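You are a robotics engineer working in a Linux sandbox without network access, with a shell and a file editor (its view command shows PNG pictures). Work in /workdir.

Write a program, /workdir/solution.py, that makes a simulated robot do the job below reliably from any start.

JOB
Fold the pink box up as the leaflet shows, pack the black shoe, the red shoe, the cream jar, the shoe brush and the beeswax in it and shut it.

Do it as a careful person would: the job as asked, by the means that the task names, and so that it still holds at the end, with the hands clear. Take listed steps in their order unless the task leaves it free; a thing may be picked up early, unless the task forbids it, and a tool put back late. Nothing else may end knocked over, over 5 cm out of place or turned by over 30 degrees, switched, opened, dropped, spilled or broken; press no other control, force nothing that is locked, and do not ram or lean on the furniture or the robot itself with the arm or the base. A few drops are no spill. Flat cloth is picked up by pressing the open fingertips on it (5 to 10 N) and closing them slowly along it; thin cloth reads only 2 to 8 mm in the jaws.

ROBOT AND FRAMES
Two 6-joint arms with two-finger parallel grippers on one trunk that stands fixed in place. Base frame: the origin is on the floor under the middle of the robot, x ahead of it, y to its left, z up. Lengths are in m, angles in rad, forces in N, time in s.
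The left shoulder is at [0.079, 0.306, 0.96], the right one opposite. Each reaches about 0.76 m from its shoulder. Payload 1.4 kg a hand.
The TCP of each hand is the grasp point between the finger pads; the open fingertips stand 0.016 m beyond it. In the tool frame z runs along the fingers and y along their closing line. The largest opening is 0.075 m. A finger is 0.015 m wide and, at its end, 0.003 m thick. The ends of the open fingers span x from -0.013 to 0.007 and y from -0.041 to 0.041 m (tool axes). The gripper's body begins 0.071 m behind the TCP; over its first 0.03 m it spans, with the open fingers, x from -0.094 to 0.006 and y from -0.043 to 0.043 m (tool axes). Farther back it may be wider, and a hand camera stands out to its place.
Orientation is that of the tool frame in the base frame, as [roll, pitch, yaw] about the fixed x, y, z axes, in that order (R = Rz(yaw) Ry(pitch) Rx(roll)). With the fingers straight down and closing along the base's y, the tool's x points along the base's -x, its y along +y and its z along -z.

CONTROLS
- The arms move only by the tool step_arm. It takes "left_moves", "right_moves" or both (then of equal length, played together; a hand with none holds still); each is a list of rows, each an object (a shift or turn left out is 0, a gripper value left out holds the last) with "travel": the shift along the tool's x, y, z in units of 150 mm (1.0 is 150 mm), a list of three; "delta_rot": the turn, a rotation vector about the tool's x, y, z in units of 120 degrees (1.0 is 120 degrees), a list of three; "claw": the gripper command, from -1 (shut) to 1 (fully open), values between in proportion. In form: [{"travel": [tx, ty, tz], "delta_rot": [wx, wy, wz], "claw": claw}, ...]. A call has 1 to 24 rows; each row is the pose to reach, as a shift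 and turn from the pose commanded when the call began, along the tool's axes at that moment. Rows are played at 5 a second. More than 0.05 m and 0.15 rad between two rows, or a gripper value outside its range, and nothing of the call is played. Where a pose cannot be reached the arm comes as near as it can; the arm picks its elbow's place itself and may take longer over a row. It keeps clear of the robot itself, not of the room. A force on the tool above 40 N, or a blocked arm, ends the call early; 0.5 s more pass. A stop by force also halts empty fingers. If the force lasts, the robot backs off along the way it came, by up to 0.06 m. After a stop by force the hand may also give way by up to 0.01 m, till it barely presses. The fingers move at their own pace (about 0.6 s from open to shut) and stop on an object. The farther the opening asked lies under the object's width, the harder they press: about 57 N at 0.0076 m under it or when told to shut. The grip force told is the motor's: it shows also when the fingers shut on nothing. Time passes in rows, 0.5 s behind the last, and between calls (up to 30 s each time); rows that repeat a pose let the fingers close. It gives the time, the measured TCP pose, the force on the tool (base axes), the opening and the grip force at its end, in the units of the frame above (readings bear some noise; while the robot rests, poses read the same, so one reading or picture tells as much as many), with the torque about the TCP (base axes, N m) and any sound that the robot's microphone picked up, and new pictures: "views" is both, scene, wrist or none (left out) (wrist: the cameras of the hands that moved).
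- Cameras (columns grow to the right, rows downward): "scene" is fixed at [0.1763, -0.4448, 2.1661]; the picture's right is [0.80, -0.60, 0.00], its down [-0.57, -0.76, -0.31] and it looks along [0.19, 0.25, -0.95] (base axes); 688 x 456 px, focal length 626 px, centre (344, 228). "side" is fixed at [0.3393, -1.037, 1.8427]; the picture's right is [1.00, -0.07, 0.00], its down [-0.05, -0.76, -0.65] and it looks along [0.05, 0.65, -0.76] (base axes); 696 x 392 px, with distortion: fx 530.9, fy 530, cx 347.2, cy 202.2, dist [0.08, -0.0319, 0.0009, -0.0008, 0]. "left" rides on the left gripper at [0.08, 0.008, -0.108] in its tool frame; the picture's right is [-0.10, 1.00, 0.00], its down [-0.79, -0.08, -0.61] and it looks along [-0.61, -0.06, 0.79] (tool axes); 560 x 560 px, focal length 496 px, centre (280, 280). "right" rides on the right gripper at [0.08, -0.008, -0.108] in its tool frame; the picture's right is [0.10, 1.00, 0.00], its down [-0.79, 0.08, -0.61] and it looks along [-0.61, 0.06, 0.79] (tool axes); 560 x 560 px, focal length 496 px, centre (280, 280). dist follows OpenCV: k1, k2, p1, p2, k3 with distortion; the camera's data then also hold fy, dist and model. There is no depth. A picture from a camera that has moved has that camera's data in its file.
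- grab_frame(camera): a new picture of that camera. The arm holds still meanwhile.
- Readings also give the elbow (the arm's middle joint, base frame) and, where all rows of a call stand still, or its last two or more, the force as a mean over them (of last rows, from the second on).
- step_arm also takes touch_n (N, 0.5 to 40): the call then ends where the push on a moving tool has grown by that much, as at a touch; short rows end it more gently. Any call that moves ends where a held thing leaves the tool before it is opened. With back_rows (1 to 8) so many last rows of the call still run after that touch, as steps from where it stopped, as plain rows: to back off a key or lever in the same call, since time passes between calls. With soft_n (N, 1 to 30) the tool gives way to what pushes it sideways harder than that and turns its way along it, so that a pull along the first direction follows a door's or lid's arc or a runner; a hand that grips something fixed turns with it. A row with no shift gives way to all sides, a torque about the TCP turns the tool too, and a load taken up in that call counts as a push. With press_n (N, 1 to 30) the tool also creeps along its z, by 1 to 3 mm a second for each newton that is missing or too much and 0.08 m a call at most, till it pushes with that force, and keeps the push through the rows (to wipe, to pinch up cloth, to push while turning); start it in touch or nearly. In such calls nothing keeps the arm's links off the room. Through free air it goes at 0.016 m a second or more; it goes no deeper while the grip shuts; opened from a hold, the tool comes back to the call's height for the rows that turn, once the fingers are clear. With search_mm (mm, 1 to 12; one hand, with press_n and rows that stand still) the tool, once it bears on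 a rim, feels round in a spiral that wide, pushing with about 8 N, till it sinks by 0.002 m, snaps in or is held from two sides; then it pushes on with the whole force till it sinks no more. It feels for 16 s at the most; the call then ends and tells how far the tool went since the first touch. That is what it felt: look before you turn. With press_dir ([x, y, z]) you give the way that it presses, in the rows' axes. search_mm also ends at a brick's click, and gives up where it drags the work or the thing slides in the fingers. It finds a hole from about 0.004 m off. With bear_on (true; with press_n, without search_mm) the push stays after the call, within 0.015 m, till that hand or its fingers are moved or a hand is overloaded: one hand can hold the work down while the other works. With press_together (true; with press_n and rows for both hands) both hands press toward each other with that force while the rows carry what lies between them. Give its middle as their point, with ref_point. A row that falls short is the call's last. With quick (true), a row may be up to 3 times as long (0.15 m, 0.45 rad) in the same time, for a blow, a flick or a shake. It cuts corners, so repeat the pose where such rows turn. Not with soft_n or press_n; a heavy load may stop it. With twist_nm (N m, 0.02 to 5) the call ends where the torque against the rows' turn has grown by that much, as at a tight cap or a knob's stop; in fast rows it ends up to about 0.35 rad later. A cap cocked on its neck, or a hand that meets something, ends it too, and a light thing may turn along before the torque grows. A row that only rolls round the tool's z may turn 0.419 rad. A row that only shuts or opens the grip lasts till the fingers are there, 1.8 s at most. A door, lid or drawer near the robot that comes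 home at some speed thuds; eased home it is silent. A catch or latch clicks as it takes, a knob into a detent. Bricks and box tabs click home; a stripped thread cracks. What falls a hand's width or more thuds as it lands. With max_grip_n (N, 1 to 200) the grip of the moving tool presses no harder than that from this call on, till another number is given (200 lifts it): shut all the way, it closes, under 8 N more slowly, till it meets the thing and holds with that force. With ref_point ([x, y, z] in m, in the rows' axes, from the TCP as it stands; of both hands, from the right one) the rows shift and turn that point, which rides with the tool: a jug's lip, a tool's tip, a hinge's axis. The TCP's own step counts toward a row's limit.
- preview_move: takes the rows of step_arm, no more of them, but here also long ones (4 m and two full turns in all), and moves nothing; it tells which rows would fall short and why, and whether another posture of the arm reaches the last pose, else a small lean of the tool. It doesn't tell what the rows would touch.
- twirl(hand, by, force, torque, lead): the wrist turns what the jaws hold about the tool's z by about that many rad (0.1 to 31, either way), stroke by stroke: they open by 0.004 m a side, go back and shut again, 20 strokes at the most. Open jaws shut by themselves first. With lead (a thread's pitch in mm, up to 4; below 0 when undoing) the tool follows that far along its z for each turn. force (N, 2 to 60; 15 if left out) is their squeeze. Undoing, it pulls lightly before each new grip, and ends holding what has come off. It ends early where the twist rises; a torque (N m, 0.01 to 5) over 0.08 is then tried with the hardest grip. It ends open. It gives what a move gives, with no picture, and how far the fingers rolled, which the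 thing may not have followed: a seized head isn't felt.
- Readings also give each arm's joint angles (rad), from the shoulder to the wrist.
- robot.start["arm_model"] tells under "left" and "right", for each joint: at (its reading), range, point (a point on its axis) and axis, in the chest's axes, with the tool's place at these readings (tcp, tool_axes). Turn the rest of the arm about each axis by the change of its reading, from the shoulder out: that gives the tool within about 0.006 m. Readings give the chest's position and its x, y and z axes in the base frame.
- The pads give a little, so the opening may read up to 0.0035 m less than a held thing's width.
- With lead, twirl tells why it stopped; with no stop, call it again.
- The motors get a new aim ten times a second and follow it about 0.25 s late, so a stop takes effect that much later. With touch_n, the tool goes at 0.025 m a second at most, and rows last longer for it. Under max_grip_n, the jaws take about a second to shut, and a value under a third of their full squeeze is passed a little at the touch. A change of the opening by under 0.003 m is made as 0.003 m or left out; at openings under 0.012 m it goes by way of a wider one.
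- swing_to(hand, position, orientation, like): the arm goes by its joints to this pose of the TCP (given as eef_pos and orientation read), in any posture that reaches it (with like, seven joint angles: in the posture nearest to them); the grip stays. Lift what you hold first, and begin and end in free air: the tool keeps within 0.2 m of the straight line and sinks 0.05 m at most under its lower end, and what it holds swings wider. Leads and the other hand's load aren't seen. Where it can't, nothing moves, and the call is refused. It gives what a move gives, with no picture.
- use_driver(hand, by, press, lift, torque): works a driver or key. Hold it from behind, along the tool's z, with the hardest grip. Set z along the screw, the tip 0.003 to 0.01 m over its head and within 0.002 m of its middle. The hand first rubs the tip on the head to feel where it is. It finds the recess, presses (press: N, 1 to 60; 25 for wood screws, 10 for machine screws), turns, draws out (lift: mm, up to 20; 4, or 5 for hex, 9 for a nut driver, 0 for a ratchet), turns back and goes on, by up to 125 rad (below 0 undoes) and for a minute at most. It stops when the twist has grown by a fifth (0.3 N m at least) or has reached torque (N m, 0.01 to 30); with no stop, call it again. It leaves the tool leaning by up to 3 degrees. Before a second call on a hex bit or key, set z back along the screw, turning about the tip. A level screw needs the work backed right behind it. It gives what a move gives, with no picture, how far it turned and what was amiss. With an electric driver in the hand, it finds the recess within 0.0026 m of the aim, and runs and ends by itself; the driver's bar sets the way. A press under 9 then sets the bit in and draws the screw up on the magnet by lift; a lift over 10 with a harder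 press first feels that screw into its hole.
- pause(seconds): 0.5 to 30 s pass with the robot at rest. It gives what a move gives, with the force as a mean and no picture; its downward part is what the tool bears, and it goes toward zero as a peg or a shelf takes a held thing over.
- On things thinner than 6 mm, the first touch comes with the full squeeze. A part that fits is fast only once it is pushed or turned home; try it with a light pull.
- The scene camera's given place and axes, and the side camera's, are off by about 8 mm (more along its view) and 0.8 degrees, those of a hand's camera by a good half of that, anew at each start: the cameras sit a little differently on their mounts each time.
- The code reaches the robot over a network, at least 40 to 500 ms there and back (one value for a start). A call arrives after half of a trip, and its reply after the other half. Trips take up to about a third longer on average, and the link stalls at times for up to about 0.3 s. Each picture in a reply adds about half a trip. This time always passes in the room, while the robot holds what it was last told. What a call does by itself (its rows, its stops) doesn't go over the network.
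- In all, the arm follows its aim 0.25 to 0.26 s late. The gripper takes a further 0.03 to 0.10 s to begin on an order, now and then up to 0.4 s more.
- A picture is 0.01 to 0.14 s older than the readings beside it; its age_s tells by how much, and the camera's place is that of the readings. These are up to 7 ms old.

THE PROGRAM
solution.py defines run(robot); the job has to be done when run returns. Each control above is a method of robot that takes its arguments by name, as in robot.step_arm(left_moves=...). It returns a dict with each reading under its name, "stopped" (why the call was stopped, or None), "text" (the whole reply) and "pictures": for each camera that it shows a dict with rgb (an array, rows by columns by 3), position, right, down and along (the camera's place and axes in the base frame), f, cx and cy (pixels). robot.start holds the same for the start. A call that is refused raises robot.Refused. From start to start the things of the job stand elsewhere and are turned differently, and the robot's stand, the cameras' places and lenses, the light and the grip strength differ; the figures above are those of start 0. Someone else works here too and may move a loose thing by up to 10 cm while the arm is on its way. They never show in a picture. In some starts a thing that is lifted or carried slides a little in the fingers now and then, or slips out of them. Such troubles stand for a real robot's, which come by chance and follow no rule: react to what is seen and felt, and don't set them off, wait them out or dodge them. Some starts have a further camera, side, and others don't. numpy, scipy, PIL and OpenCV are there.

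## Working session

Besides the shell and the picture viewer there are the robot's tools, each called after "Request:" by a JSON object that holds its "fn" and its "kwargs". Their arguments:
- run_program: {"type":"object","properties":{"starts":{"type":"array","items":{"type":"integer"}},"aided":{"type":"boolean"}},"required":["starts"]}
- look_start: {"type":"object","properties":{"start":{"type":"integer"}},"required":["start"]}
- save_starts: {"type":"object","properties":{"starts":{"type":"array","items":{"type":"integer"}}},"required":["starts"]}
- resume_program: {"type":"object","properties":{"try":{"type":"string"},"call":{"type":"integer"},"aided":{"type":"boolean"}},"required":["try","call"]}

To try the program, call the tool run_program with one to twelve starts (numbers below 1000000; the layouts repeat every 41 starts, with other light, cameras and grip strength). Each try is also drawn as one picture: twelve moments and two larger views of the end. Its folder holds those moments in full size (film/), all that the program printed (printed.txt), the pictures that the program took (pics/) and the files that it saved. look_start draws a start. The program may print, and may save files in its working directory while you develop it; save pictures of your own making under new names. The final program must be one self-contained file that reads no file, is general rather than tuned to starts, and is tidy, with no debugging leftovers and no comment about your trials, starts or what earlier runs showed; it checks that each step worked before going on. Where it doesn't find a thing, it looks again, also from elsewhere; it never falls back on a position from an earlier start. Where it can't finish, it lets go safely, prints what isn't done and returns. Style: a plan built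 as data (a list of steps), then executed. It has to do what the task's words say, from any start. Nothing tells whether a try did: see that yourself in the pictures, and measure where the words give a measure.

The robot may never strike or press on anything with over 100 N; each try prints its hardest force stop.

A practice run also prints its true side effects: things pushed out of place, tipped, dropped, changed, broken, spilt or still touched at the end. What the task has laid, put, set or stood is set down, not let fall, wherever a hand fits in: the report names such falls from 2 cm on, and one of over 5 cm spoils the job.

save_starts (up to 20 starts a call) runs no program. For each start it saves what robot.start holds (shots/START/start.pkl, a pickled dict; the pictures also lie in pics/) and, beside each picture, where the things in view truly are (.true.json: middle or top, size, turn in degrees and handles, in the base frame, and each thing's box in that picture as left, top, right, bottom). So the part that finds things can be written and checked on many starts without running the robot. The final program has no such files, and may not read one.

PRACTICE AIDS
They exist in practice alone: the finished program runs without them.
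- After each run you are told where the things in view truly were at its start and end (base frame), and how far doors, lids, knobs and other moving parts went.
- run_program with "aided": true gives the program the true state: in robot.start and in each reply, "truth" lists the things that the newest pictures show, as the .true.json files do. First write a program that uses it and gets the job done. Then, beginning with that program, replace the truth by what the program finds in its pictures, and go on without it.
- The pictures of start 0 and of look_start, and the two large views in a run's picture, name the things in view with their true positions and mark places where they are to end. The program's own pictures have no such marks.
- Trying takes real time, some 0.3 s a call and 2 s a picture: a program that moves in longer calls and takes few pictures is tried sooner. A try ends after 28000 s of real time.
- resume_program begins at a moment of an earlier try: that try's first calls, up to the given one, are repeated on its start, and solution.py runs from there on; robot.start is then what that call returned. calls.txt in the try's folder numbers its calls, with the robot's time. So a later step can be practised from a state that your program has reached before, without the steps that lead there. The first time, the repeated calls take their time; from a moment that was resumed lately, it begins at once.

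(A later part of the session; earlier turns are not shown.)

```bash
cd /workdir
python3 - <<'E'
import re
p='src/g_fold.py'; s=open(p).read()
a=s.index('def take_hold'); b=s.index('def swept')
s=s[:a]+'''def expect(condition, trouble):
    if not condition:
        raise Stuck(trouble)


def check_box(cell, hand, *ways):
    """Make sure from close by, else from above, that the box has not been moved, and let the ways follow it."""
    world, before = cell.world, cell.world.box()
    world.doubt_box(2, 0.7)
    seen = any(world.see_box(cell.look(camera)) > 0.6 for camera in (hand, "scene"))
    print("  check", hand, seen, apart(world.box(), before))  #D
    expect(seen and (apart(world.box(), before) < (12, 4)).all(), "the box is not where it was")
    for way in ways:
        way.follow(before, world.box())


def take_hold(hold):
    hold.arm.move(hold.at(45), hold.at(28))
    hold.arm.settle(1.5)
    hold.arm.move(hold.at(8), hold.at(3), hold.at(0), *[hold.at(0, 1)] * 3, step=10)
    show("hold", hold)
    expect(length(hold.miss()) < 12 and hold.arm.gap() > 1, "the hand did not get hold of the box")


def let_go(hold):
    hold.arm.move(*[hold.at(0)] * 3, hold.at(15), hold.at(60), step=15)


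@contextlib.contextmanager
def in_place(cell, way, hold=None):
    """Bring the working hand over its place, and let the other one hold the box meanwhile."""
    park(cell, OTHER[way.arm.hand])
    travel(way.arm, Pose(way.outline()[0].tool, OPEN))
    if hold:
        travel(hold.arm, hold.at(60))
        check_box(cell, hold.arm.hand, way, hold)
        take_hold(hold)
    check_box(cell, way.arm.hand, way)
    yield way.arm
    if hold:
        let_go(hold)
    park(cell, OTHER[way.arm.hand], way.arm.hand)


'''+s[b:]

s=s.replace('''    return (Ways(strokes, surface(angles, family(name))),
            Ways(holds([(-outward * x, 0) for x in (20, 45, 70)], (-35, -15, 0, 15, 35), (2 * outward, 0, -23)), swept(angles, name, 70)))''',
'''    holding = holds([(-outward * x, 0) for x in (20, 45, 70)], (-35, -15, 0, 15, 35), (2 * outward, 0, -23))
    return Ways(strokes, surface(angles, family(name))), Ways(holding, swept(angles, name, 70))''')

a=s.index('def meet_edge'); b=s.index('class Clamp')
s=s[:a]+'''def meet_edge(stroke, force):
    """Push the finger against the flap's edge, and take the place where it stops for the edge's."""
    touch_table(stroke, stroke.beside(10), stroke.beside(0, (0, -2)))
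    stroke.arm.move(stroke.beside(0, (-3, -3), 0), stroke.beside(0, (-force, -2), 0), step=6)
    stroke.frame = shift(*np.clip(stroke.miss()[:2], -10, 10)) @ stroke.frame
    stroke.arm.move(stroke.beside(0, (-force, -2), 0), step=6)
    show("anch", stroke)


def lift_side(cell, name, stroke, hold):
    """A first, short stroke leaves the edge a little off the table, so that the second gets under it."""
    with in_place(cell, stroke, hold) as arm:
        frame = stroke.frame
        cell.world.set_angle(name, cell.world.angle(name), 15)
        meet_edge(stroke, stroke.FIRM)
        for angle in range(10, 39, 4):
            arm.move(stroke.along_arc(angle, 0, 0, stroke.FIRM), step=3)
            show(angle, stroke)
            if stroke.place()[1] > stroke.WIDTH * sin(23) - CARD / 2 or stroke.push()[0] > -6:
                break
        if stroke.push()[0] > -6:
            arm.move(stroke.at(-20, 25, stroke.LEAN, stroke.GAP))
        stroke.frame = frame
        arm.move(stroke.beside(12), step=12)
        meet_edge(stroke, 8)
        arm.move(*[stroke.along_arc(angle, 5, 3, 8) for angle in range(10, 71, 5)], step=3)
        show("up", stroke)
        expect(stroke.push()[0] < -2.5 and length(stroke.miss()) < 12, f"the {name} slipped off the finger")
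        stroke.frame = frame
        arm.move(stroke.beside(35), stroke.beside(60), step=10)
        show("rel", stroke)
        cell.world.set_angle(name, 43, 5)


'''+s[b:]

a=s.index('def bend_side(cell'); b=s.index('def mix')
s=s[:a]+'''def bend_side(cell, name, clamp):
    with in_place(cell, clamp) as arm:
        arm.move(clamp.around(75, 8, 32, 60), clamp.around(75, 8, 32, 30))
        arm.settle(1.5)
        arm.move(clamp.around(75, 8, 32))
        show("astride", clamp)
        cell.world.set_angle(name, cell.world.angle(name), 20)
        arm.move(*[clamp.around(75, 8, outer) for outer in (24, 16, 8)], *[clamp.around(75, half, half) for half in (4, 0, 0, 0)])
        show("clamped", clamp)
        expect(1 < arm.gap() < 7, f"the {name} is not between the jaws")
        arm.move(*[clamp.around(angle, press=3) for angle in np.linspace(80, 146, 12)], turn=7)
        cell.call("pause", seconds=7)
        show("over", clamp)
        arm.move(*[clamp.around(angle) for angle in range(135, 84, -10)])
        arm.move(*[clamp.around(85, 12, 12)] * 3, clamp.around(85, 12, 12, 60))
        show("rel", clamp)
        cell.world.set_angle(name, 85, 3)


'''+s[b:]

a=s.index('def turn_flap'); b=s.index('class Roll')
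s=s[:a]+'''def turn_flap(cell, name, grip, hold):
    with in_place(cell, grip, hold) as arm:
        arm.move(*[grip.at(grip.start, 10, 50)] * 2, grip.at(grip.start, 10, 30))
        arm.settle(1.5)
        arm.move(grip.at(grip.start, 10), grip.at(grip.start, 4), *grip.through(grip.start, grip.taken, 5), *[grip.at(grip.taken)] * 3, step=10)
        show("clamped", grip)
        expect(1 < arm.gap() < 7, f"the {name} is not between the jaws")
        arm.move(*grip.through(grip.taken, grip.peak, 12), turn=7)
        cell.call("pause", seconds=5)
        show("over", grip)
        expect(arm.gap() > 1, f"the {name} slipped from the jaws")
        arm.move(*grip.through(grip.peak, grip.rest, 6), *[grip.at(grip.rest, 10)] * 2, grip.at(grip.rest, 10, 50), turn=7)
        show("rel", grip)
        for crease, angle in grip.rest.items():
            if abs(angle - grip.start[crease]) > 0.1:
                cell.world.set_angle(crease, angle, 5)


'''+s[b:]

s=s.replace('''    def outline(self):
        return [self.beside(60), self.rising(0, 0),''','''    def astride(self, gap, z, press=0.0):
        """The jaws lie round the doubled wall."""
        return self.tip(-4.5 - max(gap - 9, 0) / 2, z, (0, -press), gap, 0)

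    def outline(self):
        return [self.beside(60), self.rising(0, 0),''')
s=s.replace('''    return (Ways(rolls, surface(angles, family(name) + ["left front ear", "right front ear"])),
            Ways(holds([(x, 45) for x in (-35, 0, 35)], (70, 90, 110), (0, -3, -22)), swept(angles, name, 90)))
''','''    return Ways(rolls, surface(angles, FRONT)), Ways(holds([(x, 45) for x in (-35, 0, 35)], (70, 90, 110), (0, -3, -22)), swept(angles, name, 90))


def raise_front(roll):
    """Each stroke leaves the edge higher, so that the next gets farther under it; the last tips the inner wall over."""
    arm, frame = roll.arm, roll.frame
    meet_edge(roll, 7)
    arm.move(*[roll.rising(angle, 0) for angle in (6, 12, 18, 20, 18, 12, 6)], roll.beside(4, (-2, 0), 0), roll.beside(4), step=4)
    show("rel", roll)
    roll.frame = frame
    meet_edge(roll, 5)
    arm.move(*[roll.rising(angle, 3) for angle in range(5, 46, 5)], step=5)
    show(45, roll)
    expect(roll.push()[0] < -1.5, "the front wall slipped off the finger")
    arm.move(*[roll.rising(angle, 3, 20) for angle in range(40, 9, -10)], roll.beside(6), step=10)
    arm.move(*[roll.rising(angle, 9, 18, 40) for angle in (*range(12, 61, 4), *range(65, 96, 5))], step=8)
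    show(95, roll)
    for last in range(30, 91, 15):
        arm.move(*[roll.tipping(angle, 9) for angle in (last - 10, last - 5, last)], step=5)
        show(("tip", last), roll)
        expect(length(roll.push()) > 3, "the inner wall slipped off the finger")


def latch_front(cell, roll):
    """Press the inner wall down, pinch it home, and push it down under a light grip till its tabs click."""
    arm, clicks = roll.arm, cell.clicks
    for x, z, force in ((-30, 36, 8), (-30, 31, 10), (-28, 25, 10), (-26, 19, 9), (-23, 13, 7), (-23, 13, 10), (-23, 13, 13)):
        arm.move(roll.tip(x, z, (1, -force), 42, 0), step=4)
        show(("down", z), roll)
        if roll.place()[1] < 17:
            break
    for gap in (26, 20, 14):
        arm.move(*[roll.tip(1.5 - gap, 10, (0, 0), gap, 0)] * 2, step=4)
    for grip in (15, 13, 16, 14, 18, 12):
        if arm.gap() > 10:
            arm.move(*[roll.astride(0, 10)] * 6, *[roll.astride(0, 5, 22)] * 4, step=4, max_grip_n=200)
            show("pinched", roll)
        if cell.clicks < clicks + 2:
            arm.move(*[roll.astride(20, 13)] * 4, step=4)
            arm.move(*[roll.astride(0, 13)] * 8, step=4, max_grip_n=grip)
            arm.move(*[roll.astride(0, 5, 22)] * 4, step=4)
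            show(("pushed", grip, arm.reading("grasp_force")), roll)
        if cell.clicks >= clicks + 2:
            break
    arm.move(roll.astride(0, 6), *[roll.astride(28, 8)] * 4, step=4, max_grip_n=200)
    expect(cell.clicks >= clicks + 2, "the inner wall's tabs did not click into their slots")
    arm.move(roll.astride(28, 70))
    show("rel", roll)


def roll_front(cell, name, roll, hold):
    with in_place(cell, roll, hold):
        raise_front(roll)
        latch_front(cell, roll)
        for crease, angle in ((name, 90), ("wall top", 82), ("inner wall", 98)):
            cell.world.set_angle(crease, angle, 0.05)
''')
a=s.index('def raise_lid(cell')
s=s[:a]+'''def raise_lid(cell, name, stroke, hold):
    """The holding hand tips the box, so that the lid's edge comes off the table."""
    with in_place(cell, stroke, hold) as arm:
        toe = hold.frame @ shift(y=-72.2)
        hold.arm.move(hold.at(0, 1).moved(toe @ rx(stroke.TILT) @ inverse(toe)), turn=2)
        show("tilt", hold)
        arm.move(*[stroke.beside(70)] * 2, stroke.beside(25))
        arm.settle(1.5)
        arm.move(stroke.beside(3), stroke.under(7), step=8)
        show("under", stroke)
        cell.world.set_angle(name, 42, 15)
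        arm.move(*[stroke.under(angle) for angle in range(10, 35, 4)], step=10)
        show(34, stroke)
        hold.arm.move(hold.at(0, 1), turn=2)
        arm.move(*[stroke.under(angle) for angle in np.arange(36, stroke.MOST + 1, 4)], step=16)
        show("top", stroke)
        cell.call("pause", seconds=3)
        arm.move(*[stroke.under(angle, 54) for angle in range(92, 41, -5)], step=20)
        arm.move(Pose(shift(z=50) @ arm.goal.tool))
        show("back", stroke)
        cell.world.set_angle("lid", 1, 2)
'''
open(p,'w').write(s)

p='src/d_see.py'; s=open(p).read()
s=s.replace('''    def see_box(self, view, start=None, reaches=(14, 8, 5, 3, 3)):
        """Fit the box's outline; gives the share of the outline in view that matches, and takes a good fit over."""
''','''    def see_box(self, view, start=None, wider=()):
        """Fit the box's outline; gives the share of the outline in view that matches, and takes a good fit over."""
        reaches = wider + ((14, 8, 5, 3, 3) if view.camera in HANDS else (5, 4, 3, 2, 2))

''')
open(p,'w').write(s)
p='src/e_start.py'; s=open(p).read()
s=s.replace("world.see_box(view, None, (5, 4, 3, 2, 2))","world.see_box(view)").replace("(30, 20, 14, 8, 5, 3, 3))","(30, 20))").replace("world.see_box(view, None, (4, 3, 2, 2))","world.see_box(view)")
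open(p,'w').write(s)
E
grep -n "see_box" src/*.py vdev.py dev.py | cut -c1-160
```

```text
src/d_see.py:219:    def see_box(self, view, start=None, wider=()):
src/e_start.py:85:        if world.see_box(view) > 0.6:
src/e_start.py:152:            matched += world.see_box(view, world.search_box(view, 48, 8), (30, 20)) > 0.6
src/e_start.py:154:            matched += world.see_box(view) > 0.6
src/e_start.py:163:    world.see_box(view)
src/g_fold.py:12:    seen = any(world.see_box(cell.look(camera)) > 0.6 for camera in (hand, "scene"))
src/h_move.py:48:    return world.see_box(cell.look("scene"), None, (8, 5, 4, 3, 2, 2))
vdev.py:18:    return W,W.see_box(v,st,(5,4,3,2,2))
dev.py:54:    w = cell.world; w.doubt_box(5, 2); s = w.see_box(cell.look('scene'), None, (5, 4, 3, 2, 2)); print('scene %.2f' % s, w.state[:3], ' '.join('%s%.0f
```

```bash
cd /workdir; tail -42 runs/093_start18/solution.py | grep -v DEV.resume | cut -c1-260 | head -30; cat runs/093_start18/printed.txt | cut -c1-150 | head -40
```

```text
    for n in ('black shoe', 'red shoe', 'cream jar', 'shoe brush', 'beeswax'):
        t = DEV.truth[n]; a, b, h = np.array(t['size']) * 1000
        P.append(apply(box_at(t['centre'][0] * 1000, t['centre'][1] * 1000, t['yaw']), grid(np.linspace(-a / 2, a / 2, 4), np.linspace(-b / 2, b / 2, 8), (3, h))))
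    return np.concatenate(P)
def part(way, sl):
    way = copy.copy(way); o = type(way).outline(way)[sl]; way.outline = lambda: o; return way
def shut_plan(cell):
    w = cell.world; L = w.angles(); fr = crease_frame(L, 'front wall')
    own = surface(L, family('back wall') + FRONT)
    sw = Sweep(L, 30)
    horns = Ways([Shoehorn(fr, sense, pitch, -30) for sense in (1, -1) for pitch in (-30, -20, -10, 0, 10, 20)], surface({**L, 'back wall': 90, 'lid': 64}, FRONT + ['lid flap']))
    P = Ways(front_pinches(-100, -70, 70, 100), surface({**L, 'back wall': 90, 'lid': 12}, FRONT))
    score, sweep_, horn = arrange(cell, w.box(), Ways([part(sw, slice(5, None))], own), horns); note('tuck', score, sweep_); note('horn', score, horn)
    score, s2, pinch = arrange(cell, w.box(), Ways([part(sw, slice(0, 4))], own), P); note('sweep', score, s2, pinch); print(pinch.wall[:3, 3])
    assert s2.arm is sweep_.arm
    del sweep_.outline
    return sweep_, horn, pinch
def run(robot):
    global hinges
    cell = begin(robot); DEV.strict = True; w = cell.world
    hinges = lambda: ' '.join('%s%.0f' % (v, DEV.truth[k]['now']) for k, v in SHORT.items() if k in DEV.seen and v in ('BW', 'LID', 'FLAP', 'WL', 'WR'))
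    w.set_angle('lid flap', 67, 1); cell.things = {}
    go(cell, (444, 40, 0), (380, 20, 0)); scene(cell); checkpoint(cell, 'atshut')
    before = w.box()
    sw, horn, pinch = shut_plan(cell)
    take_places(cell, sw, pinch); horn.frame = w.box() @ inverse(before) @ horn.frame
    arm = sw.arm; cell.look('scene')
    top, start = sw.outline()[:2]
    arm.move(top, top, top.toward(start, 0.5)); arm.settle(1.5); arm.move(start, step=12)
    for lo, hi in ((sw.rest - 6, 60), (62, 80), (82, 99)):
== carry 21 of 21 score 0 left {'gap': 21.0, 'cost': 1.5} None
  clamped miss [ 0.2 -1.   0.4] P [ 0.1  0.2 -0.1] g2 BW32 LID-1 WL83
scene 0.60 [382.1  23.    0.2] SL91 SR88 FL82 FR85 BL85 BR88 FW90 WT82 IW98 BW30 WL90 WR89 FLAP67 | 380 22 z741 yaw1 t0 WL83 FLAP67
CHECKPOINT atshut call 562 t1169
== tuck score 22 left {'rest': np.float64(30.613598960925717)} None
== horn score 22 right {'sense': 1, 'along': -30, 'pitch': 0, 'cost': 0.0} None
== sweep score 16 left {'rest': np.float64(30.613598960925717)} (array([0., 0.]), [0.0, 0.0, -1.0])
[ 70.  -67.4  31. ]
  60 miss [ 0.5 -2.9  2.5] P [ 0.5 -0.9 -0.5] g50 BW57 LID2 WL83 FLAP67
380 20 z741 yaw0 t0
  80 miss [-0.6 -2.8  6.7] P [ 0.8 -1.6 -3.5] g50 BW74 LID6 WL83 FLAP67
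380 20 z741 yaw0 t0
  99 miss [ 0.3 -4.3  3.9] P [ 0.4 -0.7 -2.2] g50 BW91 LID10 WL83 WR84 FLAP67
380 20 z741 yaw0 t0
  hooked miss [ 0.1 -1.4 -1.1] P [-0.2 -0.9 -4.8] g50 BW91 LID11 WL83 WR84 FLAP67
380 20 z741 yaw0 t0
CHECKPOINT hooked call 578 t1195
  free miss [ 0.1 -1.3 -1.2] P [-0.2 -0.9 -4.7] g50 BW91 LID11 WL83 WR84 FLAP67
380 19 z741 yaw0 t0
380 19 z741 yaw0 t0
  68 miss [-1.4  2.8 -2.3] P [-0.3 -0.5 -3.5] g50 BW91 LID22 WL83 WR84 FLAP67
      380 19 z741 yaw0 t0
  52 miss [-1.9  4.  -1.6] P [ 0.  -0.7 -2.3] g50 BW91 LID38 WL83 FLAP67
      380 19 z741 yaw0 t0
  48 miss [-0.7 -5.1 -4.3] P [ 0.3 -0.9 -2.2] g50 BW91 LID40 WL83 FLAP67
      381 12 z741 yaw0 t0
  40 miss [-2.2  0.6 -3.4] P [-0.1 -1.1 -2.7] g50 BW91 LID31 WL83 FLAP67
      380 -4 z741 yaw0 t0
  32 miss [-3.   4.2 -3.3] P [ 0.1 -1.3 -4.1] g50 BW91 LID34 WL83 FLAP67
      380 -4 z741 yaw0 t0
  26 miss [-3.1  5.9 -3.5] P [ 0.2 -2.2 -5.2] g50 BW91 LID36 WL83 FLAP67
      380 -5 z741 yaw0 t0
CHECKPOINT low call 590 t1214
```

View /workdir/runs/094_start18/film.png

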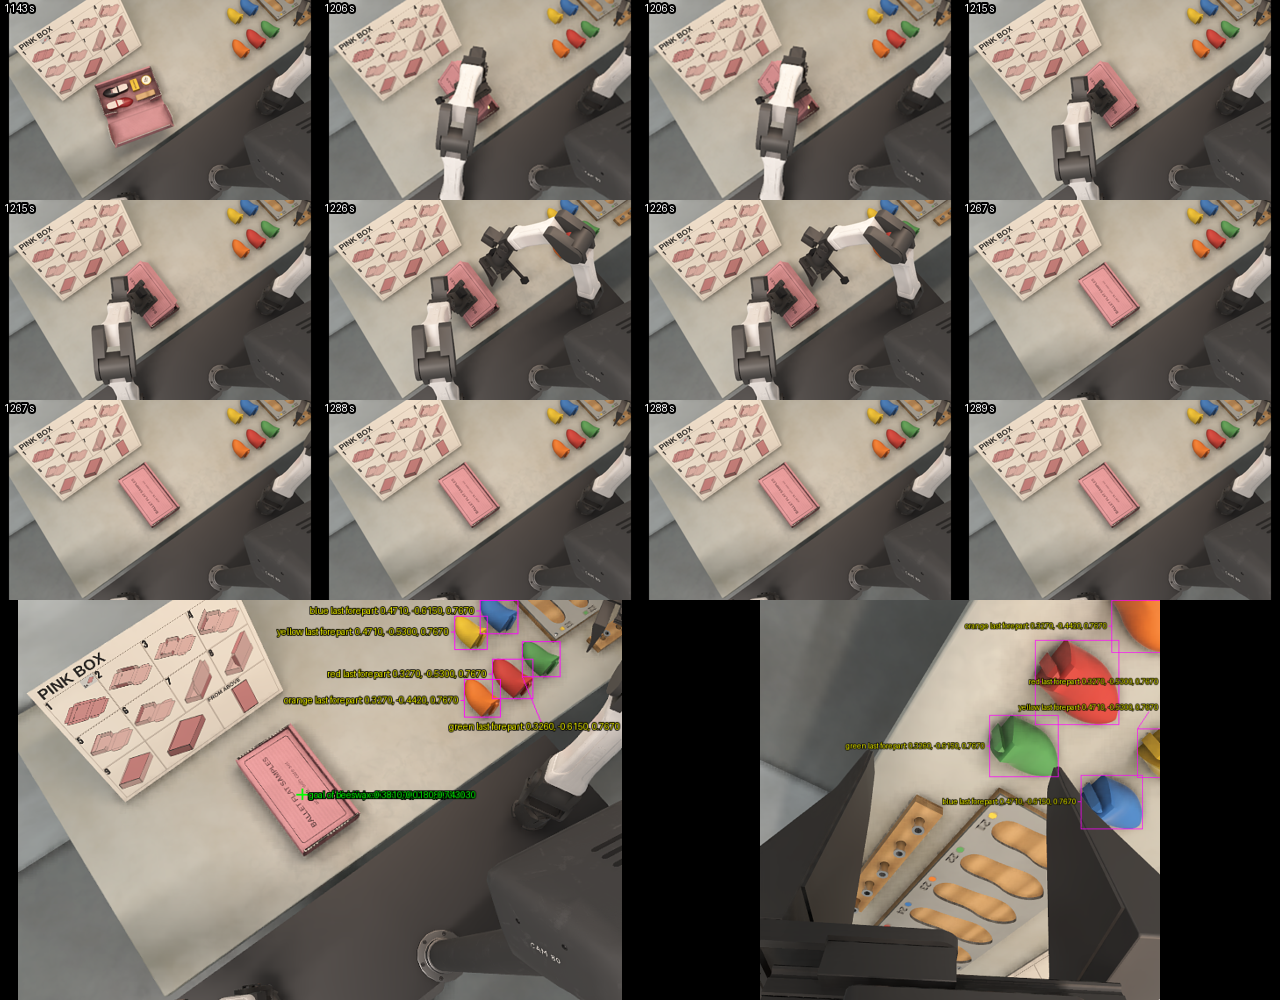

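```bash
cd /workdir; python3 - <<'E'
p='src/f_plan.py'; s=open(p).read()
a=s.index('def arrange(')
s=s[:a]+'''def pair_up(arm, box, work, help, least):
    """An arm's best working way, with the best way for the other one to help if that is wanted: (score, ways)."""
    cell, best, helpers = arm.cell, (least, []), None
    other = cell.arms[OTHER[arm.hand]]
    for way, room, filled in work.open_to(arm, box, cell.fixtures):
        if room - way.cost <= best[0]:
            break
        if help is None:
            return room - way.cost, [way.given(arm, box)]
        helpers = help.open_to(other, box, cell.fixtures) if helpers is None else helpers
        hopes = np.array([min(room, its_room) - way.cost - helper.cost for helper, its_room, _ in helpers])
        for first in range(0, len(helpers), 12):
            group = [i for i in np.argsort(-hopes, kind="stable")[first:first + 12] if hopes[i] > best[0]]
            if not group:
                break
            theirs = np.array([helpers[i][2] for i in group])
            spare = np.minimum(between(filled, theirs[:, -1:]).min(1), between(filled[:1], theirs[:, :-1]).min(1))
            scores = np.minimum(hopes[group], spare - way.cost - [helpers[i][0].cost for i in group])
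            if scores.max() > best[0]:
                best = scores.max(), [way.given(arm, box), helpers[group[scores.argmax()]][0].given(other, box)]
    return best


def arrange(cell, phases, box, least):
    """The best score above the least, and the ways, for one hand to work through phases given as (work, help)."""
    best = least, []
    for arm in cell.arms.values():
        score, ways = ENOUGH, []
        for work, help in phases:
            its_score, its_ways = pair_up(arm, box, work, help, best[0])
            score, ways = min(score, its_score), ways + its_ways
            if not its_ways:
                break
        else:
            best = score, ways
    return best
'''
open(p,'w').write(s)

p='src/g_fold.py'; s=open(p).read()
s=s.replace("return Ways(strokes, surface(angles, family(name))), Ways(holding, swept(angles, name, 70))","return [(Ways(strokes, surface(angles, family(name))), Ways(holding, swept(angles, name, 70)))]")
s=s.replace("return Ways(clamps, surface(angles, family(name))), None","return [(Ways(clamps, surface(angles, family(name))), None)]")
s=s.replace('''    return (Ways(grips, [surface(stage, touched) for stage in stages]),
            Ways(holding, np.concatenate([surface(stage, held) for stage in stages[2:6]])))''','''    return [(Ways(grips, [surface(stage, touched) for stage in stages]),
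             Ways(holding, np.concatenate([surface(stage, held) for stage in stages[2:6]])))]''')
s=s.replace('''    return Ways(rolls, surface(angles, FRONT)), Ways(holds([(x, 45) for x in (-35, 0, 35)], (70, 90, 110), (0, -3, -22)), swept(angles, name, 90))''',
'''    holding = holds([(x, 45) for x in (-35, 0, 35)], (70, 90, 110), (0, -3, -22))
    return [(Ways(rolls, surface(angles, FRONT)), Ways(holding, swept(angles, name, 90)))]''')
s=s.replace('''    return (Ways(strokes, surface(angles, family(name))),
            Ways(front_pinches(-60, 0, 60), swept({**angles, "lid": 22}, name, 45, 70, 86, without=FRONT)))''','''    return [(Ways(strokes, surface(angles, family(name))),
             Ways(front_pinches(-60, 0, 60), swept({**angles, "lid": 22}, name, 45, 70, 86, without=FRONT)))]''')
s=s.replace('''def in_place(cell, way, hold=None):
    """Bring the working hand over its place, and let the other one hold the box meanwhile."""''','''def in_place(cell, way, hold=None):
    """Bring the working hand over its place and let the other one hold the box; afterwards both leave."""''')
open(p,'w').write(s)

p='src/c_arm.py'; s=open(p).read()
a=s.index('    def obstacles('); b=s.index('    def call(')
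s=s[:a]+'''    def contents(self):
        """Points on the packed things, in the box's frame."""
        return np.concatenate([NOTHING] + [apply(pose, thing_points(name)) for name, pose in self.packed.items()])

    def loose_points(self, without=None):
        return np.concatenate([NOTHING] + [apply(pose, thing_points(name)) for name, pose in self.things.items() if name != without])

    def obstacles(self, without=None):
        """Points on all that stands on the table."""
        box = apply(self.world.box(), np.r_[surface(self.world.angles()), self.contents()])
        return np.r_[self.fixtures, box, self.loose_points(without)]

'''+s[b:]
open(p,'w').write(s)
E
cat > src/h_pack.py <<'E'
# ---------------------------------------------------------------- handling the things

SLOTS = {"black shoe": (52, -24, 0), "red shoe": (52, 32, 0), "cream jar": (-84, -20, 0),
         "shoe brush": (-62, 40, 0), "beeswax": (-33, -20, 90)}
HOVER = 80.0


class Grasp(Way):
    """The jaws take a thing across, pitched along it. If they come skewed, they turn it their way as they shut."""

    def __init__(self, name, across, pitch, skew=0):
        long, wide, high = THINGS[name]
        self.frame, self.skew, self.kind = np.eye(4), skew, (across % 180 * (long > wide), pitch)
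        self.width = long if abs(sin(across)) > 0.9 else wide
        self.turn = shift(z=max(high / 2, 14)) @ rz(across) @ DOWN @ ry(pitch) @ shift(z=10 - TIP)
        self.cost = abs(pitch) / 10 + abs(skew) / 4 + (self.width > wide)

    def at(self, height, gap, skewed=False):
        return Pose(self.frame @ shift(z=height) @ rz(self.skew * skewed) @ self.turn, gap)


class Pick(Grasp):
    def outline(self):
        return [self.at(height, min(self.width + 30, OPEN), True) for height in (HOVER, 35, 0)]


class Place(Grasp):
    def outline(self):
        return [self.at(height, self.width + 8) for height in (HOVER, 35, 0)]


class Transfers:
    """The ways in which either hand can pick a thing up, to choose from for a goal."""

    def __init__(self, cell, name, obstacles):
        long, wide, _ = THINGS[name]
        turns = range(0, 360, 30 if long == wide else 90 if long < 60 else 180)
        choices = list(itertools.product(turns, range(-45, 46, 15)))
        skews = (0,) if long == wide else (-30, -15, 0, 15, 30)
        picks = Ways([Pick(name, *choice, skew) for choice in choices for skew in skews], NOTHING)
        self.options = []
        for arm in cell.arms.values():
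            best = {pick.kind: (room, pick.given(arm, cell.things[name]))
                    for pick, room, _ in reversed(picks.open_to(arm, cell.things[name], obstacles))}
            if best:
                places = [Place(name, *choice) for choice in choices]
                self.options.append((arm, best, Ways([place for place in places if place.kind in best], NOTHING)))

    def best(self, goal, obstacles, least):
        """The best score above the least, and the pick and the place that have it."""
        best = least, []
        for arm, picks, places in self.options:
            for place, room, _ in places.open_to(arm, goal, obstacles, spare=8):
                its_room, pick = picks[place.kind]
                if min(room, its_room) - pick.cost > best[0]:
                    best = min(room, its_room) - pick.cost, [pick, place.given(arm, goal)]
        return best


def look_for(cell, arm, name, expected):
    """A thing's pose as a hand's camera sees it near where it is expected, turned as little from that as can be."""
    score, seen = see_thing(cell.look(arm.hand), cell.world, name, [expected[:2, 3]], 26, expected[2, 3] - TABLE)
    print("  look", name, "%.2f" % score, None if seen is None else place_of(seen) - place_of(expected))  #D
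    if score > SURE[name]:
        return shift(*seen[:3, 3]) @ rz(place_of(expected)[2] + wrap(place_of(seen)[2] - place_of(expected)[2], min(LOOKS[name][3], 180)))


def pick_up(cell, name, pick):
    arm = pick.arm
    park(cell, OTHER[arm.hand])
    travel(arm, pick.outline()[0])
    seen = look_for(cell, arm, name, pick.frame)
    expect(seen is not None and (apart(seen, pick.frame) < (20, 20)).all(), f"the {name} is not where it was")
    pick.frame = cell.things[name] = seen
    _, near, down = pick.outline()
    arm.move(near.toward(down, -0.3))
    arm.settle(1.5)
    arm.move(down, step=12)
    show("astride", pick)
    expect(pick.miss()[2] < 3, f"the fingers came down on the {name}")
    arm.move(*[pick.at(0, 0.0, True)] * 7, max_grip_n=20)
    show("gripped", pick)
    expect(-10 < arm.gap() - pick.width < 3, f"the {name} is not between the jaws")
    arm.load = apply(inverse(pick.turn), thing_points(name))
    del cell.things[name]
    arm.move(pick.at(15, 0.0), pick.at(50, 0.0), step=15, holding=True)


def set_down(cell, name, place):
    """Lower the thing to its place, allowing for how it lies in the jaws; gives the pose at which it is left."""
    arm, goal = place.arm, place.frame
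    travel(arm, place.at(50, 0.0))
    arm.settle(1.5)
    expect(arm.gap() > 10, f"the {name} slipped from the jaws")
    held = arm.tool() @ inverse(place.turn)
    held = box_at(*place_of(held)) @ shift(z=held[2, 3] - TABLE)
    seen = look_for(cell, arm, name, held)
    if seen is not None and (apart(seen, held) > (3, 3)).any():
        place.frame = goal @ inverse(seen) @ held
    arm.move(place.at(40, 0.0), place.at(10, 0.0), place.at(-2, 0.0), step=10, holding=True)
    show("down", place)
    expect(place.miss()[2] < 6, f"the {name} did not come down to its place")
    gap = arm.gap() + 10
    arm.move(*[place.at(-1, gap)] * 3, max_grip_n=200)
    arm.load = None
    arm.move(place.at(35, gap), place.at(HOVER, gap), step=15)
    seen = look_for(cell, arm, name, goal)
    return goal if seen is None else seen


def slot(cell, name, box):
    """A thing's place in the box; the shoes go to the end that lies to the left."""
    sides = [np.sign(pose[0, 3] * SLOTS[other][0]) for other, pose in cell.packed.items()]
    x, y, yaw = SLOTS[name]
    return box @ shift(x * (sides[0] if sides else np.copysign(1, box[1, 0])), y, CARD) @ rz(yaw)


def pack(cell, name, pick, place):
    pick_up(cell, name, pick)
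    cell.packed[name] = inverse(cell.world.box()) @ set_down(cell, name, place)


class Space:
    """The part of the table that the box and the hands are going to need."""

    def __init__(self, cell, boxes, poses=()):
        points = surface(cell.world.angles(), lowest=0)
        floor = np.r_[points[points[:, 2] < 50, :2], grid(range(-100, 101, 25), range(-50, 51, 25))]
        floor = apply(np.array([cell.world.box(), *boxes]), np.c_[floor, np.zeros(len(floor))])[..., :2]
        self.floor, self.poses = cKDTree(floor.reshape(-1, 2)), stack(poses) if poses else None

    def room(self, points):
        """How much room a thing, given as points, leaves."""
        room = self.floor.query(points[:, :2])[0].min() - 14
        return room if self.poses is None else min(room, hand_clearance(self.poses.tool, self.poses.gap, points).min() - 6)


def put_aside(cell, name, space):
    """Move a thing out of a space, as far from the middle of the table as is easy."""
    obstacles = cell.obstacles(name)
    goals = box_at(*grid(np.arange(cell.near_edge + 34, 700, 30), np.arange(cell.left_edge - 34, -600, -30), range(0, 180, 30)).T)
    points = apply(goals, thing_points(name)[::3])
    crowding = np.maximum(45 - np.minimum(cKDTree(obstacles).query(points, distance_upper_bound=50)[0].min(1), 50), 0)
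    costs = np.maximum(400 - length(goals[:, :2, 3] - (390, 0)), 0) / 15 + crowding / 4
    usable = (cell.inside_table(points).min(1) > 8) & (crowding < 25) & (space.floor.query(points[..., :2], distance_upper_bound=30)[0].min(1) > 24)
    transfers, best = Transfers(cell, name, obstacles), (-np.inf, [])
    for i in sorted(np.flatnonzero(usable), key=costs.__getitem__):
        if 14 - costs[i] < best[0]:
            break
        score, ways = transfers.best(goals[i], obstacles, max(best[0] + costs[i], 2))
        if ways and space.room(points[i]) > 10:
            best = min(score, 14) - costs[i], ways
    expect(best[1], f"there is no place to put the {name} aside")
    print("== aside", name, "%.0f" % best[0], best[1][0].arm.hand, place_of(cell.things[name]), place_of(best[1][1].frame))  #D
    pick_up(cell, name, best[1][0])
    cell.things[name] = set_down(cell, name, best[1][1])


def make_room(cell, space):
    """Put aside what lies in a space; tells whether anything did."""
    rooms = {name: space.room(apply(pose, thing_points(name))) for name, pose in cell.things.items()}
    crowding = sorted((name for name in rooms if rooms[name] < 0), key=rooms.get, reverse=True)
    for name in crowding:
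        put_aside(cell, name, space)
    return bool(crowding)


E
git mv 2>/dev/null; rm src/j_pack.py; mv src/i_shut.py src/j_shut.py; rm src/h_move.py
cat > src/i_move.py <<'E'
# ---------------------------------------------------------------- moving the box

def glide(stops):
    """The box's poses, at most 20 mm and 5 degrees apart, on the straight ways between places."""
    stops = np.array(stops)
    legs = [np.linspace(a, b, int(max(length((b - a)[:2]) / 20, abs(b - a)[2] / 5)) + 2)[1:] for a, b in zip(stops, stops[1:])]
    return box_at(*np.concatenate([stops[:1], *legs]).T)


def box_room(cell, boxes):
    """The room that the box has at some poses: to the fixtures, to the robot, and before it tips off the table."""
    points = apply(boxes, surface(cell.world.angles(), lowest=0)[::2])
    rooms = [cKDTree(cell.fixtures).query(points, distance_upper_bound=40)[0] - 5, beam_distance(points), points[..., 0] - 70,
             cell.inside_table(apply(boxes, [(0, 0, 0), (0, 55, 0)])) - 30]
    return np.min([room.min(-1) for room in rooms], 0)


def route(cell, goal):
    """The box's poses on the shortest way that has room: straight, or by a spot on which it is turned."""
    start, goal = place_of(cell.world.box()), place_of(goal)
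    turn, options = wrap(goal[2] - start[2]), []
    for yaw in start[2] + np.array([turn, turn - np.copysign(360, turn)]):
        options.append(glide([start, (*goal[:2], yaw)]))
        options += [glide([start, (*spot, start[2]), (*spot, yaw), (*goal[:2], yaw)]) for spot in grid(range(300, 501, 25), range(-160, 121, 40))]
    least = min(10, box_room(cell, cell.world.box()) - 2)
    return next((boxes for boxes in sorted(options, key=len) if box_room(cell, boxes).min() >= least), None)


class Press:
    """Shut fingertips that press on a spot of the flat blank and take it along."""

    FORCE, DRAG = 9.0, 0.4
    SPOTS = [(panel.format(end), (sign * x, y)) for sign, end in zip((-1, 1), ENDS) for panel, x, y in (
        ("inner wall", 100, -140), ("front wall", 105, -91), ("{} front ear", 142, -94), ("{} back ear", 142, 88),
        ("back wall", 105, 88), ("{} wing", 133, 175), ("lid", 95, 130), ("lid", 95, 215), ("lid flap", 85, 252))]

    def __init__(self, arm, spot, lean):
        self.arm, self.spot, self.lean = arm, np.array([*spot, CARD]), lean

    def at(self, box, height=0.0, way=None):
        """Over the spot, or pressing on it and dragging it some way."""
        point, end = apply(box, self.spot) + (0, 0, height), np.array([-FINGER_END * np.sign(self.lean), 0, TIP])
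        force = (0, 0, 0) if way is None else self.FORCE * (self.DRAG * unit(way) - (0, 0, 1))
        return Pose(shift(*point) @ upright(self.arm.hand, point, self.lean) @ shift(*-end), 0.0, force, end)

    def along(self, boxes):
        return [self.at(box, 0, way) for box, way in zip(boxes, np.gradient(apply(boxes, self.spot), axis=0))]


def best_slide(cell, boxes):
    """The two presses that can take the blank farthest through a row of poses, and how many poses that is."""
    angles, options = cell.world.angles(), {}
    flat = [spot for panel, spot in Press.SPOTS if apply(unfold(np.eye(4), angles)[panel], (*spot, 0))[2] < 1.5]
    for hand, arm in cell.arms.items():
        presses = [Press(arm, spot, lean) for spot in flat for lean in (0, 15, 30)]
        poses = stack([stack([press.at(boxes[0], 60), *press.along(boxes)]) for press in presses])
        room, filled = sweep(arm, poses, cell.fixtures)
        room[:, 1:] = np.minimum(room[:, 1:], hand_clearance(inverse(boxes) @ poses.tool[:, 1:], poses.gap[:, 1:], surface(angles)))
        options[hand] = list(zip(presses, np.minimum.accumulate(room, 1), filled))
    pairs = []
    for (this, this_room, these), (that, that_room, those) in itertools.product(*options.values()):
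        span, room = length(this.spot - that.spot), np.minimum(this_room, that_room)
        if span > 150 and room[2] > 5:
            cost = max(300 - span, 0) / 15 + (this.lean + that.lean) / 10
            pairs.append(((room > 5).sum() - 1, min(room[room > 5][-1], 12) - cost, [this, that], these, those))
    best = (1, 0, None)
    for count, score, presses, these, those in sorted(pairs, key=lambda pair: pair[:2], reverse=True):
        if count > best[0]:
            clear = np.minimum.accumulate(between(these, those)) > 12
            best = max(best, (min(count, clear.sum() - 1), score, presses), key=lambda option: option[:2])
    return best[0], best[2]


def slide(cell, presses, boxes):
    def move(poses, **options):
        cell.move({press.arm: poses(press) for press in presses}, **options)

    park(cell)
    for press in presses:
        travel(press.arm, press.at(boxes[0], 60))
    check_box(cell, presses[0].arm.hand)
    move(lambda press: [press.at(boxes[0], 8)], step=20)
    move(lambda press: [press.at(boxes[0]), press.at(boxes[0], 0, np.zeros(3)), press.along(boxes)[0]], step=6)
    move(lambda press: press.along(boxes)[1:], step=11)
    cell.world.set_box(boxes[-1], 8, 3)
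    move(lambda press: [press.at(boxes[-1], 0, np.zeros(3)), press.at(boxes[-1]), press.at(boxes[-1], 60)], step=12)


def best_carry(cell, boxes):
    """The pinch that can take the box farthest through a row of poses, and how many poses that is."""
    angles, best = cell.world.angles(), (1, -np.inf, None)
    sides = [f"{end} side" for end in ENDS if angles[f"{end} side"] > 75]
    walls = [crease_frame(angles, name) @ ry(4) @ shift(y=y, z=23) @ rz(90) for name in sides for y in (-35, 0, 35)]
    ways = Ways(pinches(walls, CARD) + (front_pinches(-70, 0, 70) if angles["inner wall"] > 80 else []),
                np.r_[surface(angles, sides + FRONT), cell.contents()])
    for arm in cell.arms.values():
        rooms = dict(zip(ways.ways, ways.room))
        for count, box in enumerate(boxes, 1):
            rooms = {way: min(room, rooms[way]) for way, room, _ in ways.open_to(arm, box, cell.fixtures) if way in rooms and room > 5}
            if not rooms:
                break
            way = max(rooms, key=lambda way: rooms[way] - way.cost)
            best = max(best, (count, rooms[way] - way.cost, way.given(arm, boxes[0])), key=lambda option: option[:2])
    return best[0], best[2]


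def carry(cell, pinch, boxes):
    with in_place(cell, pinch) as arm:
        take_hold(pinch)
        start = inverse(cell.world.box())
        arm.move(*[pinch.at(0, 1).moved(box @ start) for box in boxes[1:]], step=14, turn=5)
        arm.settle(1.5)
        pinch.frame = boxes[-1]
        cell.world.set_box(boxes[-1], 6, 2)
        let_go(pinch)


def bring_box(cell, goal):
    """Take the box to a goal leg by leg: by a wall if one stands, else by pressing on it."""
    for _ in range(8):
        if (apart(cell.world.box(), goal) < (10, 4)).all():
            return
        boxes = route(cell, goal)
        expect(boxes is not None, "the box has no way to where it should go")
        walled = any(cell.world.angle(f"{end} side") > 75 for end in ENDS)
        count, means = (best_carry if walled else best_slide)(cell, boxes)
        expect(count > 1, "the hands cannot move the box on")
        print("== leg", place_of(boxes[0]), place_of(boxes[count - 1]), count, "of", len(boxes), means.arm.hand if walled else [(p.spot[:2], p.lean) for p in means])  #D
        start, leg = inverse(boxes[0]), boxes[:count]
        poses = [means.at(0).moved(box @ start) for box in leg] if walled else [pose for press in means for pose in press.along(leg)]
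        if not make_room(cell, Space(cell, boxes, poses)):
            (carry if walled else slide)(cell, means, leg)
        survey(cell)
    raise Stuck("the box does not get to where it should go")


E
cat > src/j_shut.py <<'E'
# ---------------------------------------------------------------- shutting the lid

class Sweep(Way):
    """The fingers' slanted edges raise the lid and hook over its rim; then their tips press it down."""

    WALL, LID, TORQUE, GAP = 41.1, 128.1, 240.0, 50.0
    RAMP, HOOK = np.array([-24.0, 0, -8]), np.array([-45.0, 0, -31])

    def __init__(self, angles):
        self.frame, self.rest = crease_frame(angles, "back wall"), angles["back wall"] + angles["lid"]

    def at(self, spot, x, z, lean, force):
        return Pose(self.frame @ shift(x, 0, z) @ ry(lean) @ rz(180) @ DOWN @ shift(*-spot), self.GAP,
                    self.frame[:3, :3] @ (force[0], 0, force[1]), spot)

    def behind(self, angle):
        """The lid and the back wall rise as one."""
        radius, spot = self.WALL + self.LID + 1, self.RAMP + (self.HOOK - self.RAMP) * np.clip((angle - 72) / 24, 0, 1)
        need = self.TORQUE / radius * np.clip((angle - self.rest) / 25, 0, 1)
        return self.at(spot, radius * cos(angle), radius * sin(angle), np.clip(95 - angle, 0, 45), (-need * sin(angle), need * cos(angle)))

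    def hooked(self, slope):
        """Pushing down the lid keeps the box from sliding."""
        need, along = self.TORQUE / self.LID, np.interp(slope, (50, 75), (2, 5))
        force = along * cos(slope) - need * sin(slope), -along * sin(slope) - need * cos(slope)
        return self.at(self.HOOK, -(self.LID + 1) * cos(slope), self.WALL + (self.LID + 1) * sin(slope), np.interp(slope, (38, 56), (-12, 0)), force)

    def on_lid(self, slope, lean=45, back=-0.3, down=4.5):
        reach, off = 57.0, CARD / 2 + FINGER_END * abs(sin(lean - slope))
        return self.at(np.array([0, 0, TIP]), off * sin(slope) - reach * cos(slope), self.WALL + reach * sin(slope) + off * cos(slope), lean, (back, -down))

    def outline(self):
        start = self.behind(self.rest - 10)
        return [Pose(shift(z=60) @ start.tool, self.GAP), start, self.behind(70), self.hooked(78)]


class Tuck(Sweep):
    def outline(self):
        return [self.on_lid(26), self.on_lid(8, 45, -3.5, 12)]


class Shoehorn(Finger):
    """The back of a finger stands over the front wall and holds the lid's flap in while it goes down."""

    def tip(self, x, height=0.0, push=0.0):
        return self.at(x + 2.7, 47.5 + height, 20, 60.0, (-push, push / 2), inner=True)

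    def outline(self):
        return [self.tip(30, 30), self.tip(25), self.tip(-4, 0, 2), self.tip(-15, 0, 4)]


def shut_ways(angles, _):
    walls, frame = surface(angles, family("back wall") + FRONT), crease_frame(angles, "front wall")
    horns = [Shoehorn(frame, sense, pitch) for sense in (1, -1) for pitch in (-30, -20, -10, 0, 10, 20)]
    return [(Ways([Sweep(angles)], walls), Ways(front_pinches(-100, -70, 70, 100), surface({**angles, "back wall": 90, "lid": 12}, FRONT))),
            (Ways([Tuck(angles)], walls), Ways(horns, surface({**angles, "back wall": 90, "lid": 64}, FRONT + ["lid flap"])))]


def lower_lid(cell, sweep, pinch):
    """Bring the lid up and over till its flap hangs just above the front wall."""
    arm, (top, start) = sweep.arm, sweep.outline()[:2]
    arm.move(top, top, top.toward(start, 0.5))
    arm.settle(1.5)
    arm.move(start, step=12)
    cell.world.set_angle("back wall", 60, 30)
    arm.move(*[sweep.behind(angle) for angle in np.linspace(sweep.rest - 6, 98, 18)], sweep.hooked(80), step=10)
    show("hooked", sweep)
    expect(sweep.arm.push()[2] < -2.5, "the fingers did not hook over the lid's rim")
    cell.world.set_angle("back wall", 90, 1)
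    cell.world.set_angle("lid", 12, 30)
    let_go(pinch)
    park(cell, pinch.arm.hand)
    arm.move(*[sweep.hooked(slope) for slope in (74, 68, 62, 56, 52, 48, 44, 40, 36)], step=6)
    show(36, sweep)
    arm.move(*[sweep.on_lid(*stage) for stage in ((33, -12), (31, -12), (29, 0), (28, 15), (27, 30), (26, 45))], step=6)
    show(26, sweep)
    cell.world.set_angle("lid", 64, 30)


def tuck_flap(cell, sweep, horn):
    """One hand presses the lid down while the other holds its flap in; the first leans against that push."""
    travel(horn.arm, horn.tip(30, 30))
    horn.arm.move(horn.tip(25))
    horn.arm.settle()
    for slope, back, down, x, push in ((26, -0.5, 5, 8, 0), (27, -1.5, 6, -4, 2), (26, -3, 8, -13, 3.5), (21, -3.5, 10, -13, 3.5),
                                       (16, -3.5, 11, -13, 3.5), (12, -3.5, 11, -10, 3.5), (8, -2, 10, -4, 1)):
        cell.move({sweep.arm: [sweep.on_lid(slope, 45, back, down)], horn.arm: [horn.tip(x, 0, push)]}, step=4, turn=3)
        show(("A", slope), sweep); show("   B", horn)  #D
    cell.move({sweep.arm: [sweep.on_lid(6, 45, -1, 10)], horn.arm: [horn.tip(10, 5)]}, step=4, turn=3)
    horn.arm.move(horn.tip(30, 30))
    park(cell, horn.arm.hand)
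    sweep.arm.move(sweep.on_lid(4, 20, 0, 12), sweep.on_lid(0, 0, 0, 13), sweep.on_lid(0, 0, 0, 13), step=4)
    show("home", sweep)
    sweep.arm.move(sweep.on_lid(0, 0, 0, 0.1), step=5)
    sweep.arm.move(Pose(shift(z=50) @ sweep.arm.goal.tool), step=8)
    cell.world.set_angle("lid", 90, 30)


def shut_lid(cell, _, sweep, pinch, __, horn):
    world, before = cell.world, cell.world.box()
    take_places(cell, sweep, pinch)
    horn.follow(before, world.box())
    lower_lid(cell, sweep, pinch)
    tuck_flap(cell, sweep, horn)
    world.set_angle("lid flap", 86, 3)


E
python3 - <<'E'
p='/workdir/src/g_fold.py'; s=open(p).read()
a=s.index('@contextlib.contextmanager'); b=s.index('def swept')
s=s[:a]+'''def take_places(cell, way, hold=None):
    """Bring the working hand over its place, and let the other one hold the box."""
    park(cell, OTHER[way.arm.hand])
    travel(way.arm, Pose(way.outline()[0].tool, OPEN))
    if hold:
        travel(hold.arm, hold.at(60))
        check_box(cell, hold.arm.hand, way, hold)
        take_hold(hold)
    check_box(cell, way.arm.hand, way)


@contextlib.contextmanager
def in_place(cell, way, hold=None):
    take_places(cell, way, hold)
    yield way.arm
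    if hold:
        let_go(hold)
    park(cell, OTHER[way.arm.hand])


'''+s[b:]
open(p,'w').write(s)
E
cat > src/k_run.py <<'E'
# ---------------------------------------------------------------- the plan

EASY, POOR, PATIENCE = 12.5, 4.0, 8         # scores of ways, and setbacks that one stage may have


class Fold:
    """A step that turns a crease till a panel stands at least at some angle. It may need another step first."""

    def __init__(self, name, ways, act, least, after=None, turning=None):
        self.name, self.ways, self.act, self.least, self.after, self.turning = name, ways, act, least, after, turning or name

    def done(self, cell):
        return cell.world.angle(self.turning) >= self.least

    def ready(self, cell):
        return self.after is None or self.after.done(cell)

    def planner(self, cell):
        return functools.partial(arrange, cell, self.ways(cell.world.angles(), self.name))

    def perform(self, cell, ways):
        make_room(cell, Space(cell, [], [pose for way in ways for pose in way.outline()]))
        self.act(cell, self.name, *ways)


class Pack:
    """A step that puts a thing into the box."""

    def __init__(self, name):
        self.name = name

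    def done(self, cell):
        return self.name in cell.packed

    def ready(self, cell):
        return self.name in cell.things

    def planner(self, cell):
        if not self.ready(cell):
            return lambda box, least: (least, [])
        transfers = Transfers(cell, self.name, cell.obstacles(self.name))
        inside = np.r_[surface(cell.world.angles()), cell.contents()]
        return lambda box, least: transfers.best(slot(cell, self.name, box), np.r_[cell.fixtures, apply(box, inside)], least)

    def perform(self, cell, ways):
        pack(cell, self.name, *ways)


class Prepare:
    """A step that needs no particular place of the box."""

    def __init__(self, done, act):
        self.done, self.act = done, act


def choose_station(cell, planners, shunned):
    """The pose of the box at which the open steps are easiest, allowing for what it takes to get it there."""
    here, points = cell.world.box(), surface(cell.world.angles(), lowest=0)[::2]
    things = [cKDTree(apply(pose, thing_points(name))) for name, pose in cell.things.items()]
    best, rated = [-np.inf, None], set()

    def cost(box):
        way, overhang = apart(box, here), -cell.inside_table(apply(box, SLABS["base"])).min()
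        in_the_way = sum(thing.query(apply(box, points), distance_upper_bound=30)[0].min() < 30 for thing in things)
        return ((way > (1, 1)).any() * (0.15 + way[0] / 1000 + way[1] / 300 + 0.1 * in_the_way) + max(overhang, 0) / 300
                + sum((apart(box, other) < (35, 20)).all() for other in shunned) ** 2 * 0.15)

    def consider(boxes):
        for its_cost, box in sorted(zip(map(cost, boxes), boxes), key=lambda option: option[0]):
            worth, feasible = len(planners) - its_cost, False
            for step, planner in planners.items():
                if worth <= best[0]:
                    break
                score, ways = planner(box, POOR)
                worth -= 1 - min((score - POOR) / 12, 1) ** 2
                feasible |= bool(ways) and step.ready(cell)
            else:
                if feasible and worth > best[0] and (box is here or route(cell, box) is not None):
                    best[:] = worth, box

    def with_room(places):
        boxes = box_at(*places.T)
        return list(boxes[box_room(cell, boxes) > 15])

    consider([here] + with_room(grid(range(300, 501, 40), range(-120, 121, 60), range(-180, 180, 30))))
    for steps in ((20, 30, 15), (10, 15, 7.5)):
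        if best[1] is not None and best[1] is not here:
            consider(with_room(place_of(best[1]) + grid(*[(-each, 0, each) for each in steps])))
    expect(best[1] is not None, "there is no place for the box at which the arms can go on")
    print("== station", place_of(best[1]), "%.2f" % best[0])  #D
    return best[1]


def advance(cell, steps, shunned):
    """Do one of a stage's open steps, after moving the box if none is easy where it is."""
    def best_here():
        options = [(*planner(cell.world.box(), 0.0), step) for step, planner in planners.items() if step.ready(cell)]
        return max(options, key=lambda option: min(option[0], EASY + 4), default=(0, [], None))

    planners = {step: step.planner(cell) for step in steps}
    score, ways, step = best_here()
    if score < EASY or len(shunned) > 1:
        bring_box(cell, choose_station(cell, planners, shunned))
        planners = {step: step.planner(cell) for step in steps}
        score, ways, step = best_here()
    expect(ways, "the arms cannot reach what is to be done")
    note(step, score, ways)  #D
    step.perform(cell, ways)
    survey(cell)
E
grep -n "def \|^class " src/k_run.py
```

```text
6:class Fold:
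9:    def __init__(self, name, ways, act, least, after=None, turning=None):
12:    def done(self, cell):
15:    def ready(self, cell):
18:    def planner(self, cell):
21:    def perform(self, cell, ways):
26:class Pack:
29:    def __init__(self, name):
32:    def done(self, cell):
35:    def ready(self, cell):
38:    def planner(self, cell):
45:    def perform(self, cell, ways):
49:class Prepare:
52:    def __init__(self, done, act):
56:def choose_station(cell, planners, shunned):
62:    def cost(box):
68:    def consider(boxes):
81:    def with_room(places):
94:def advance(cell, steps, shunned):
96:    def best_here():
```

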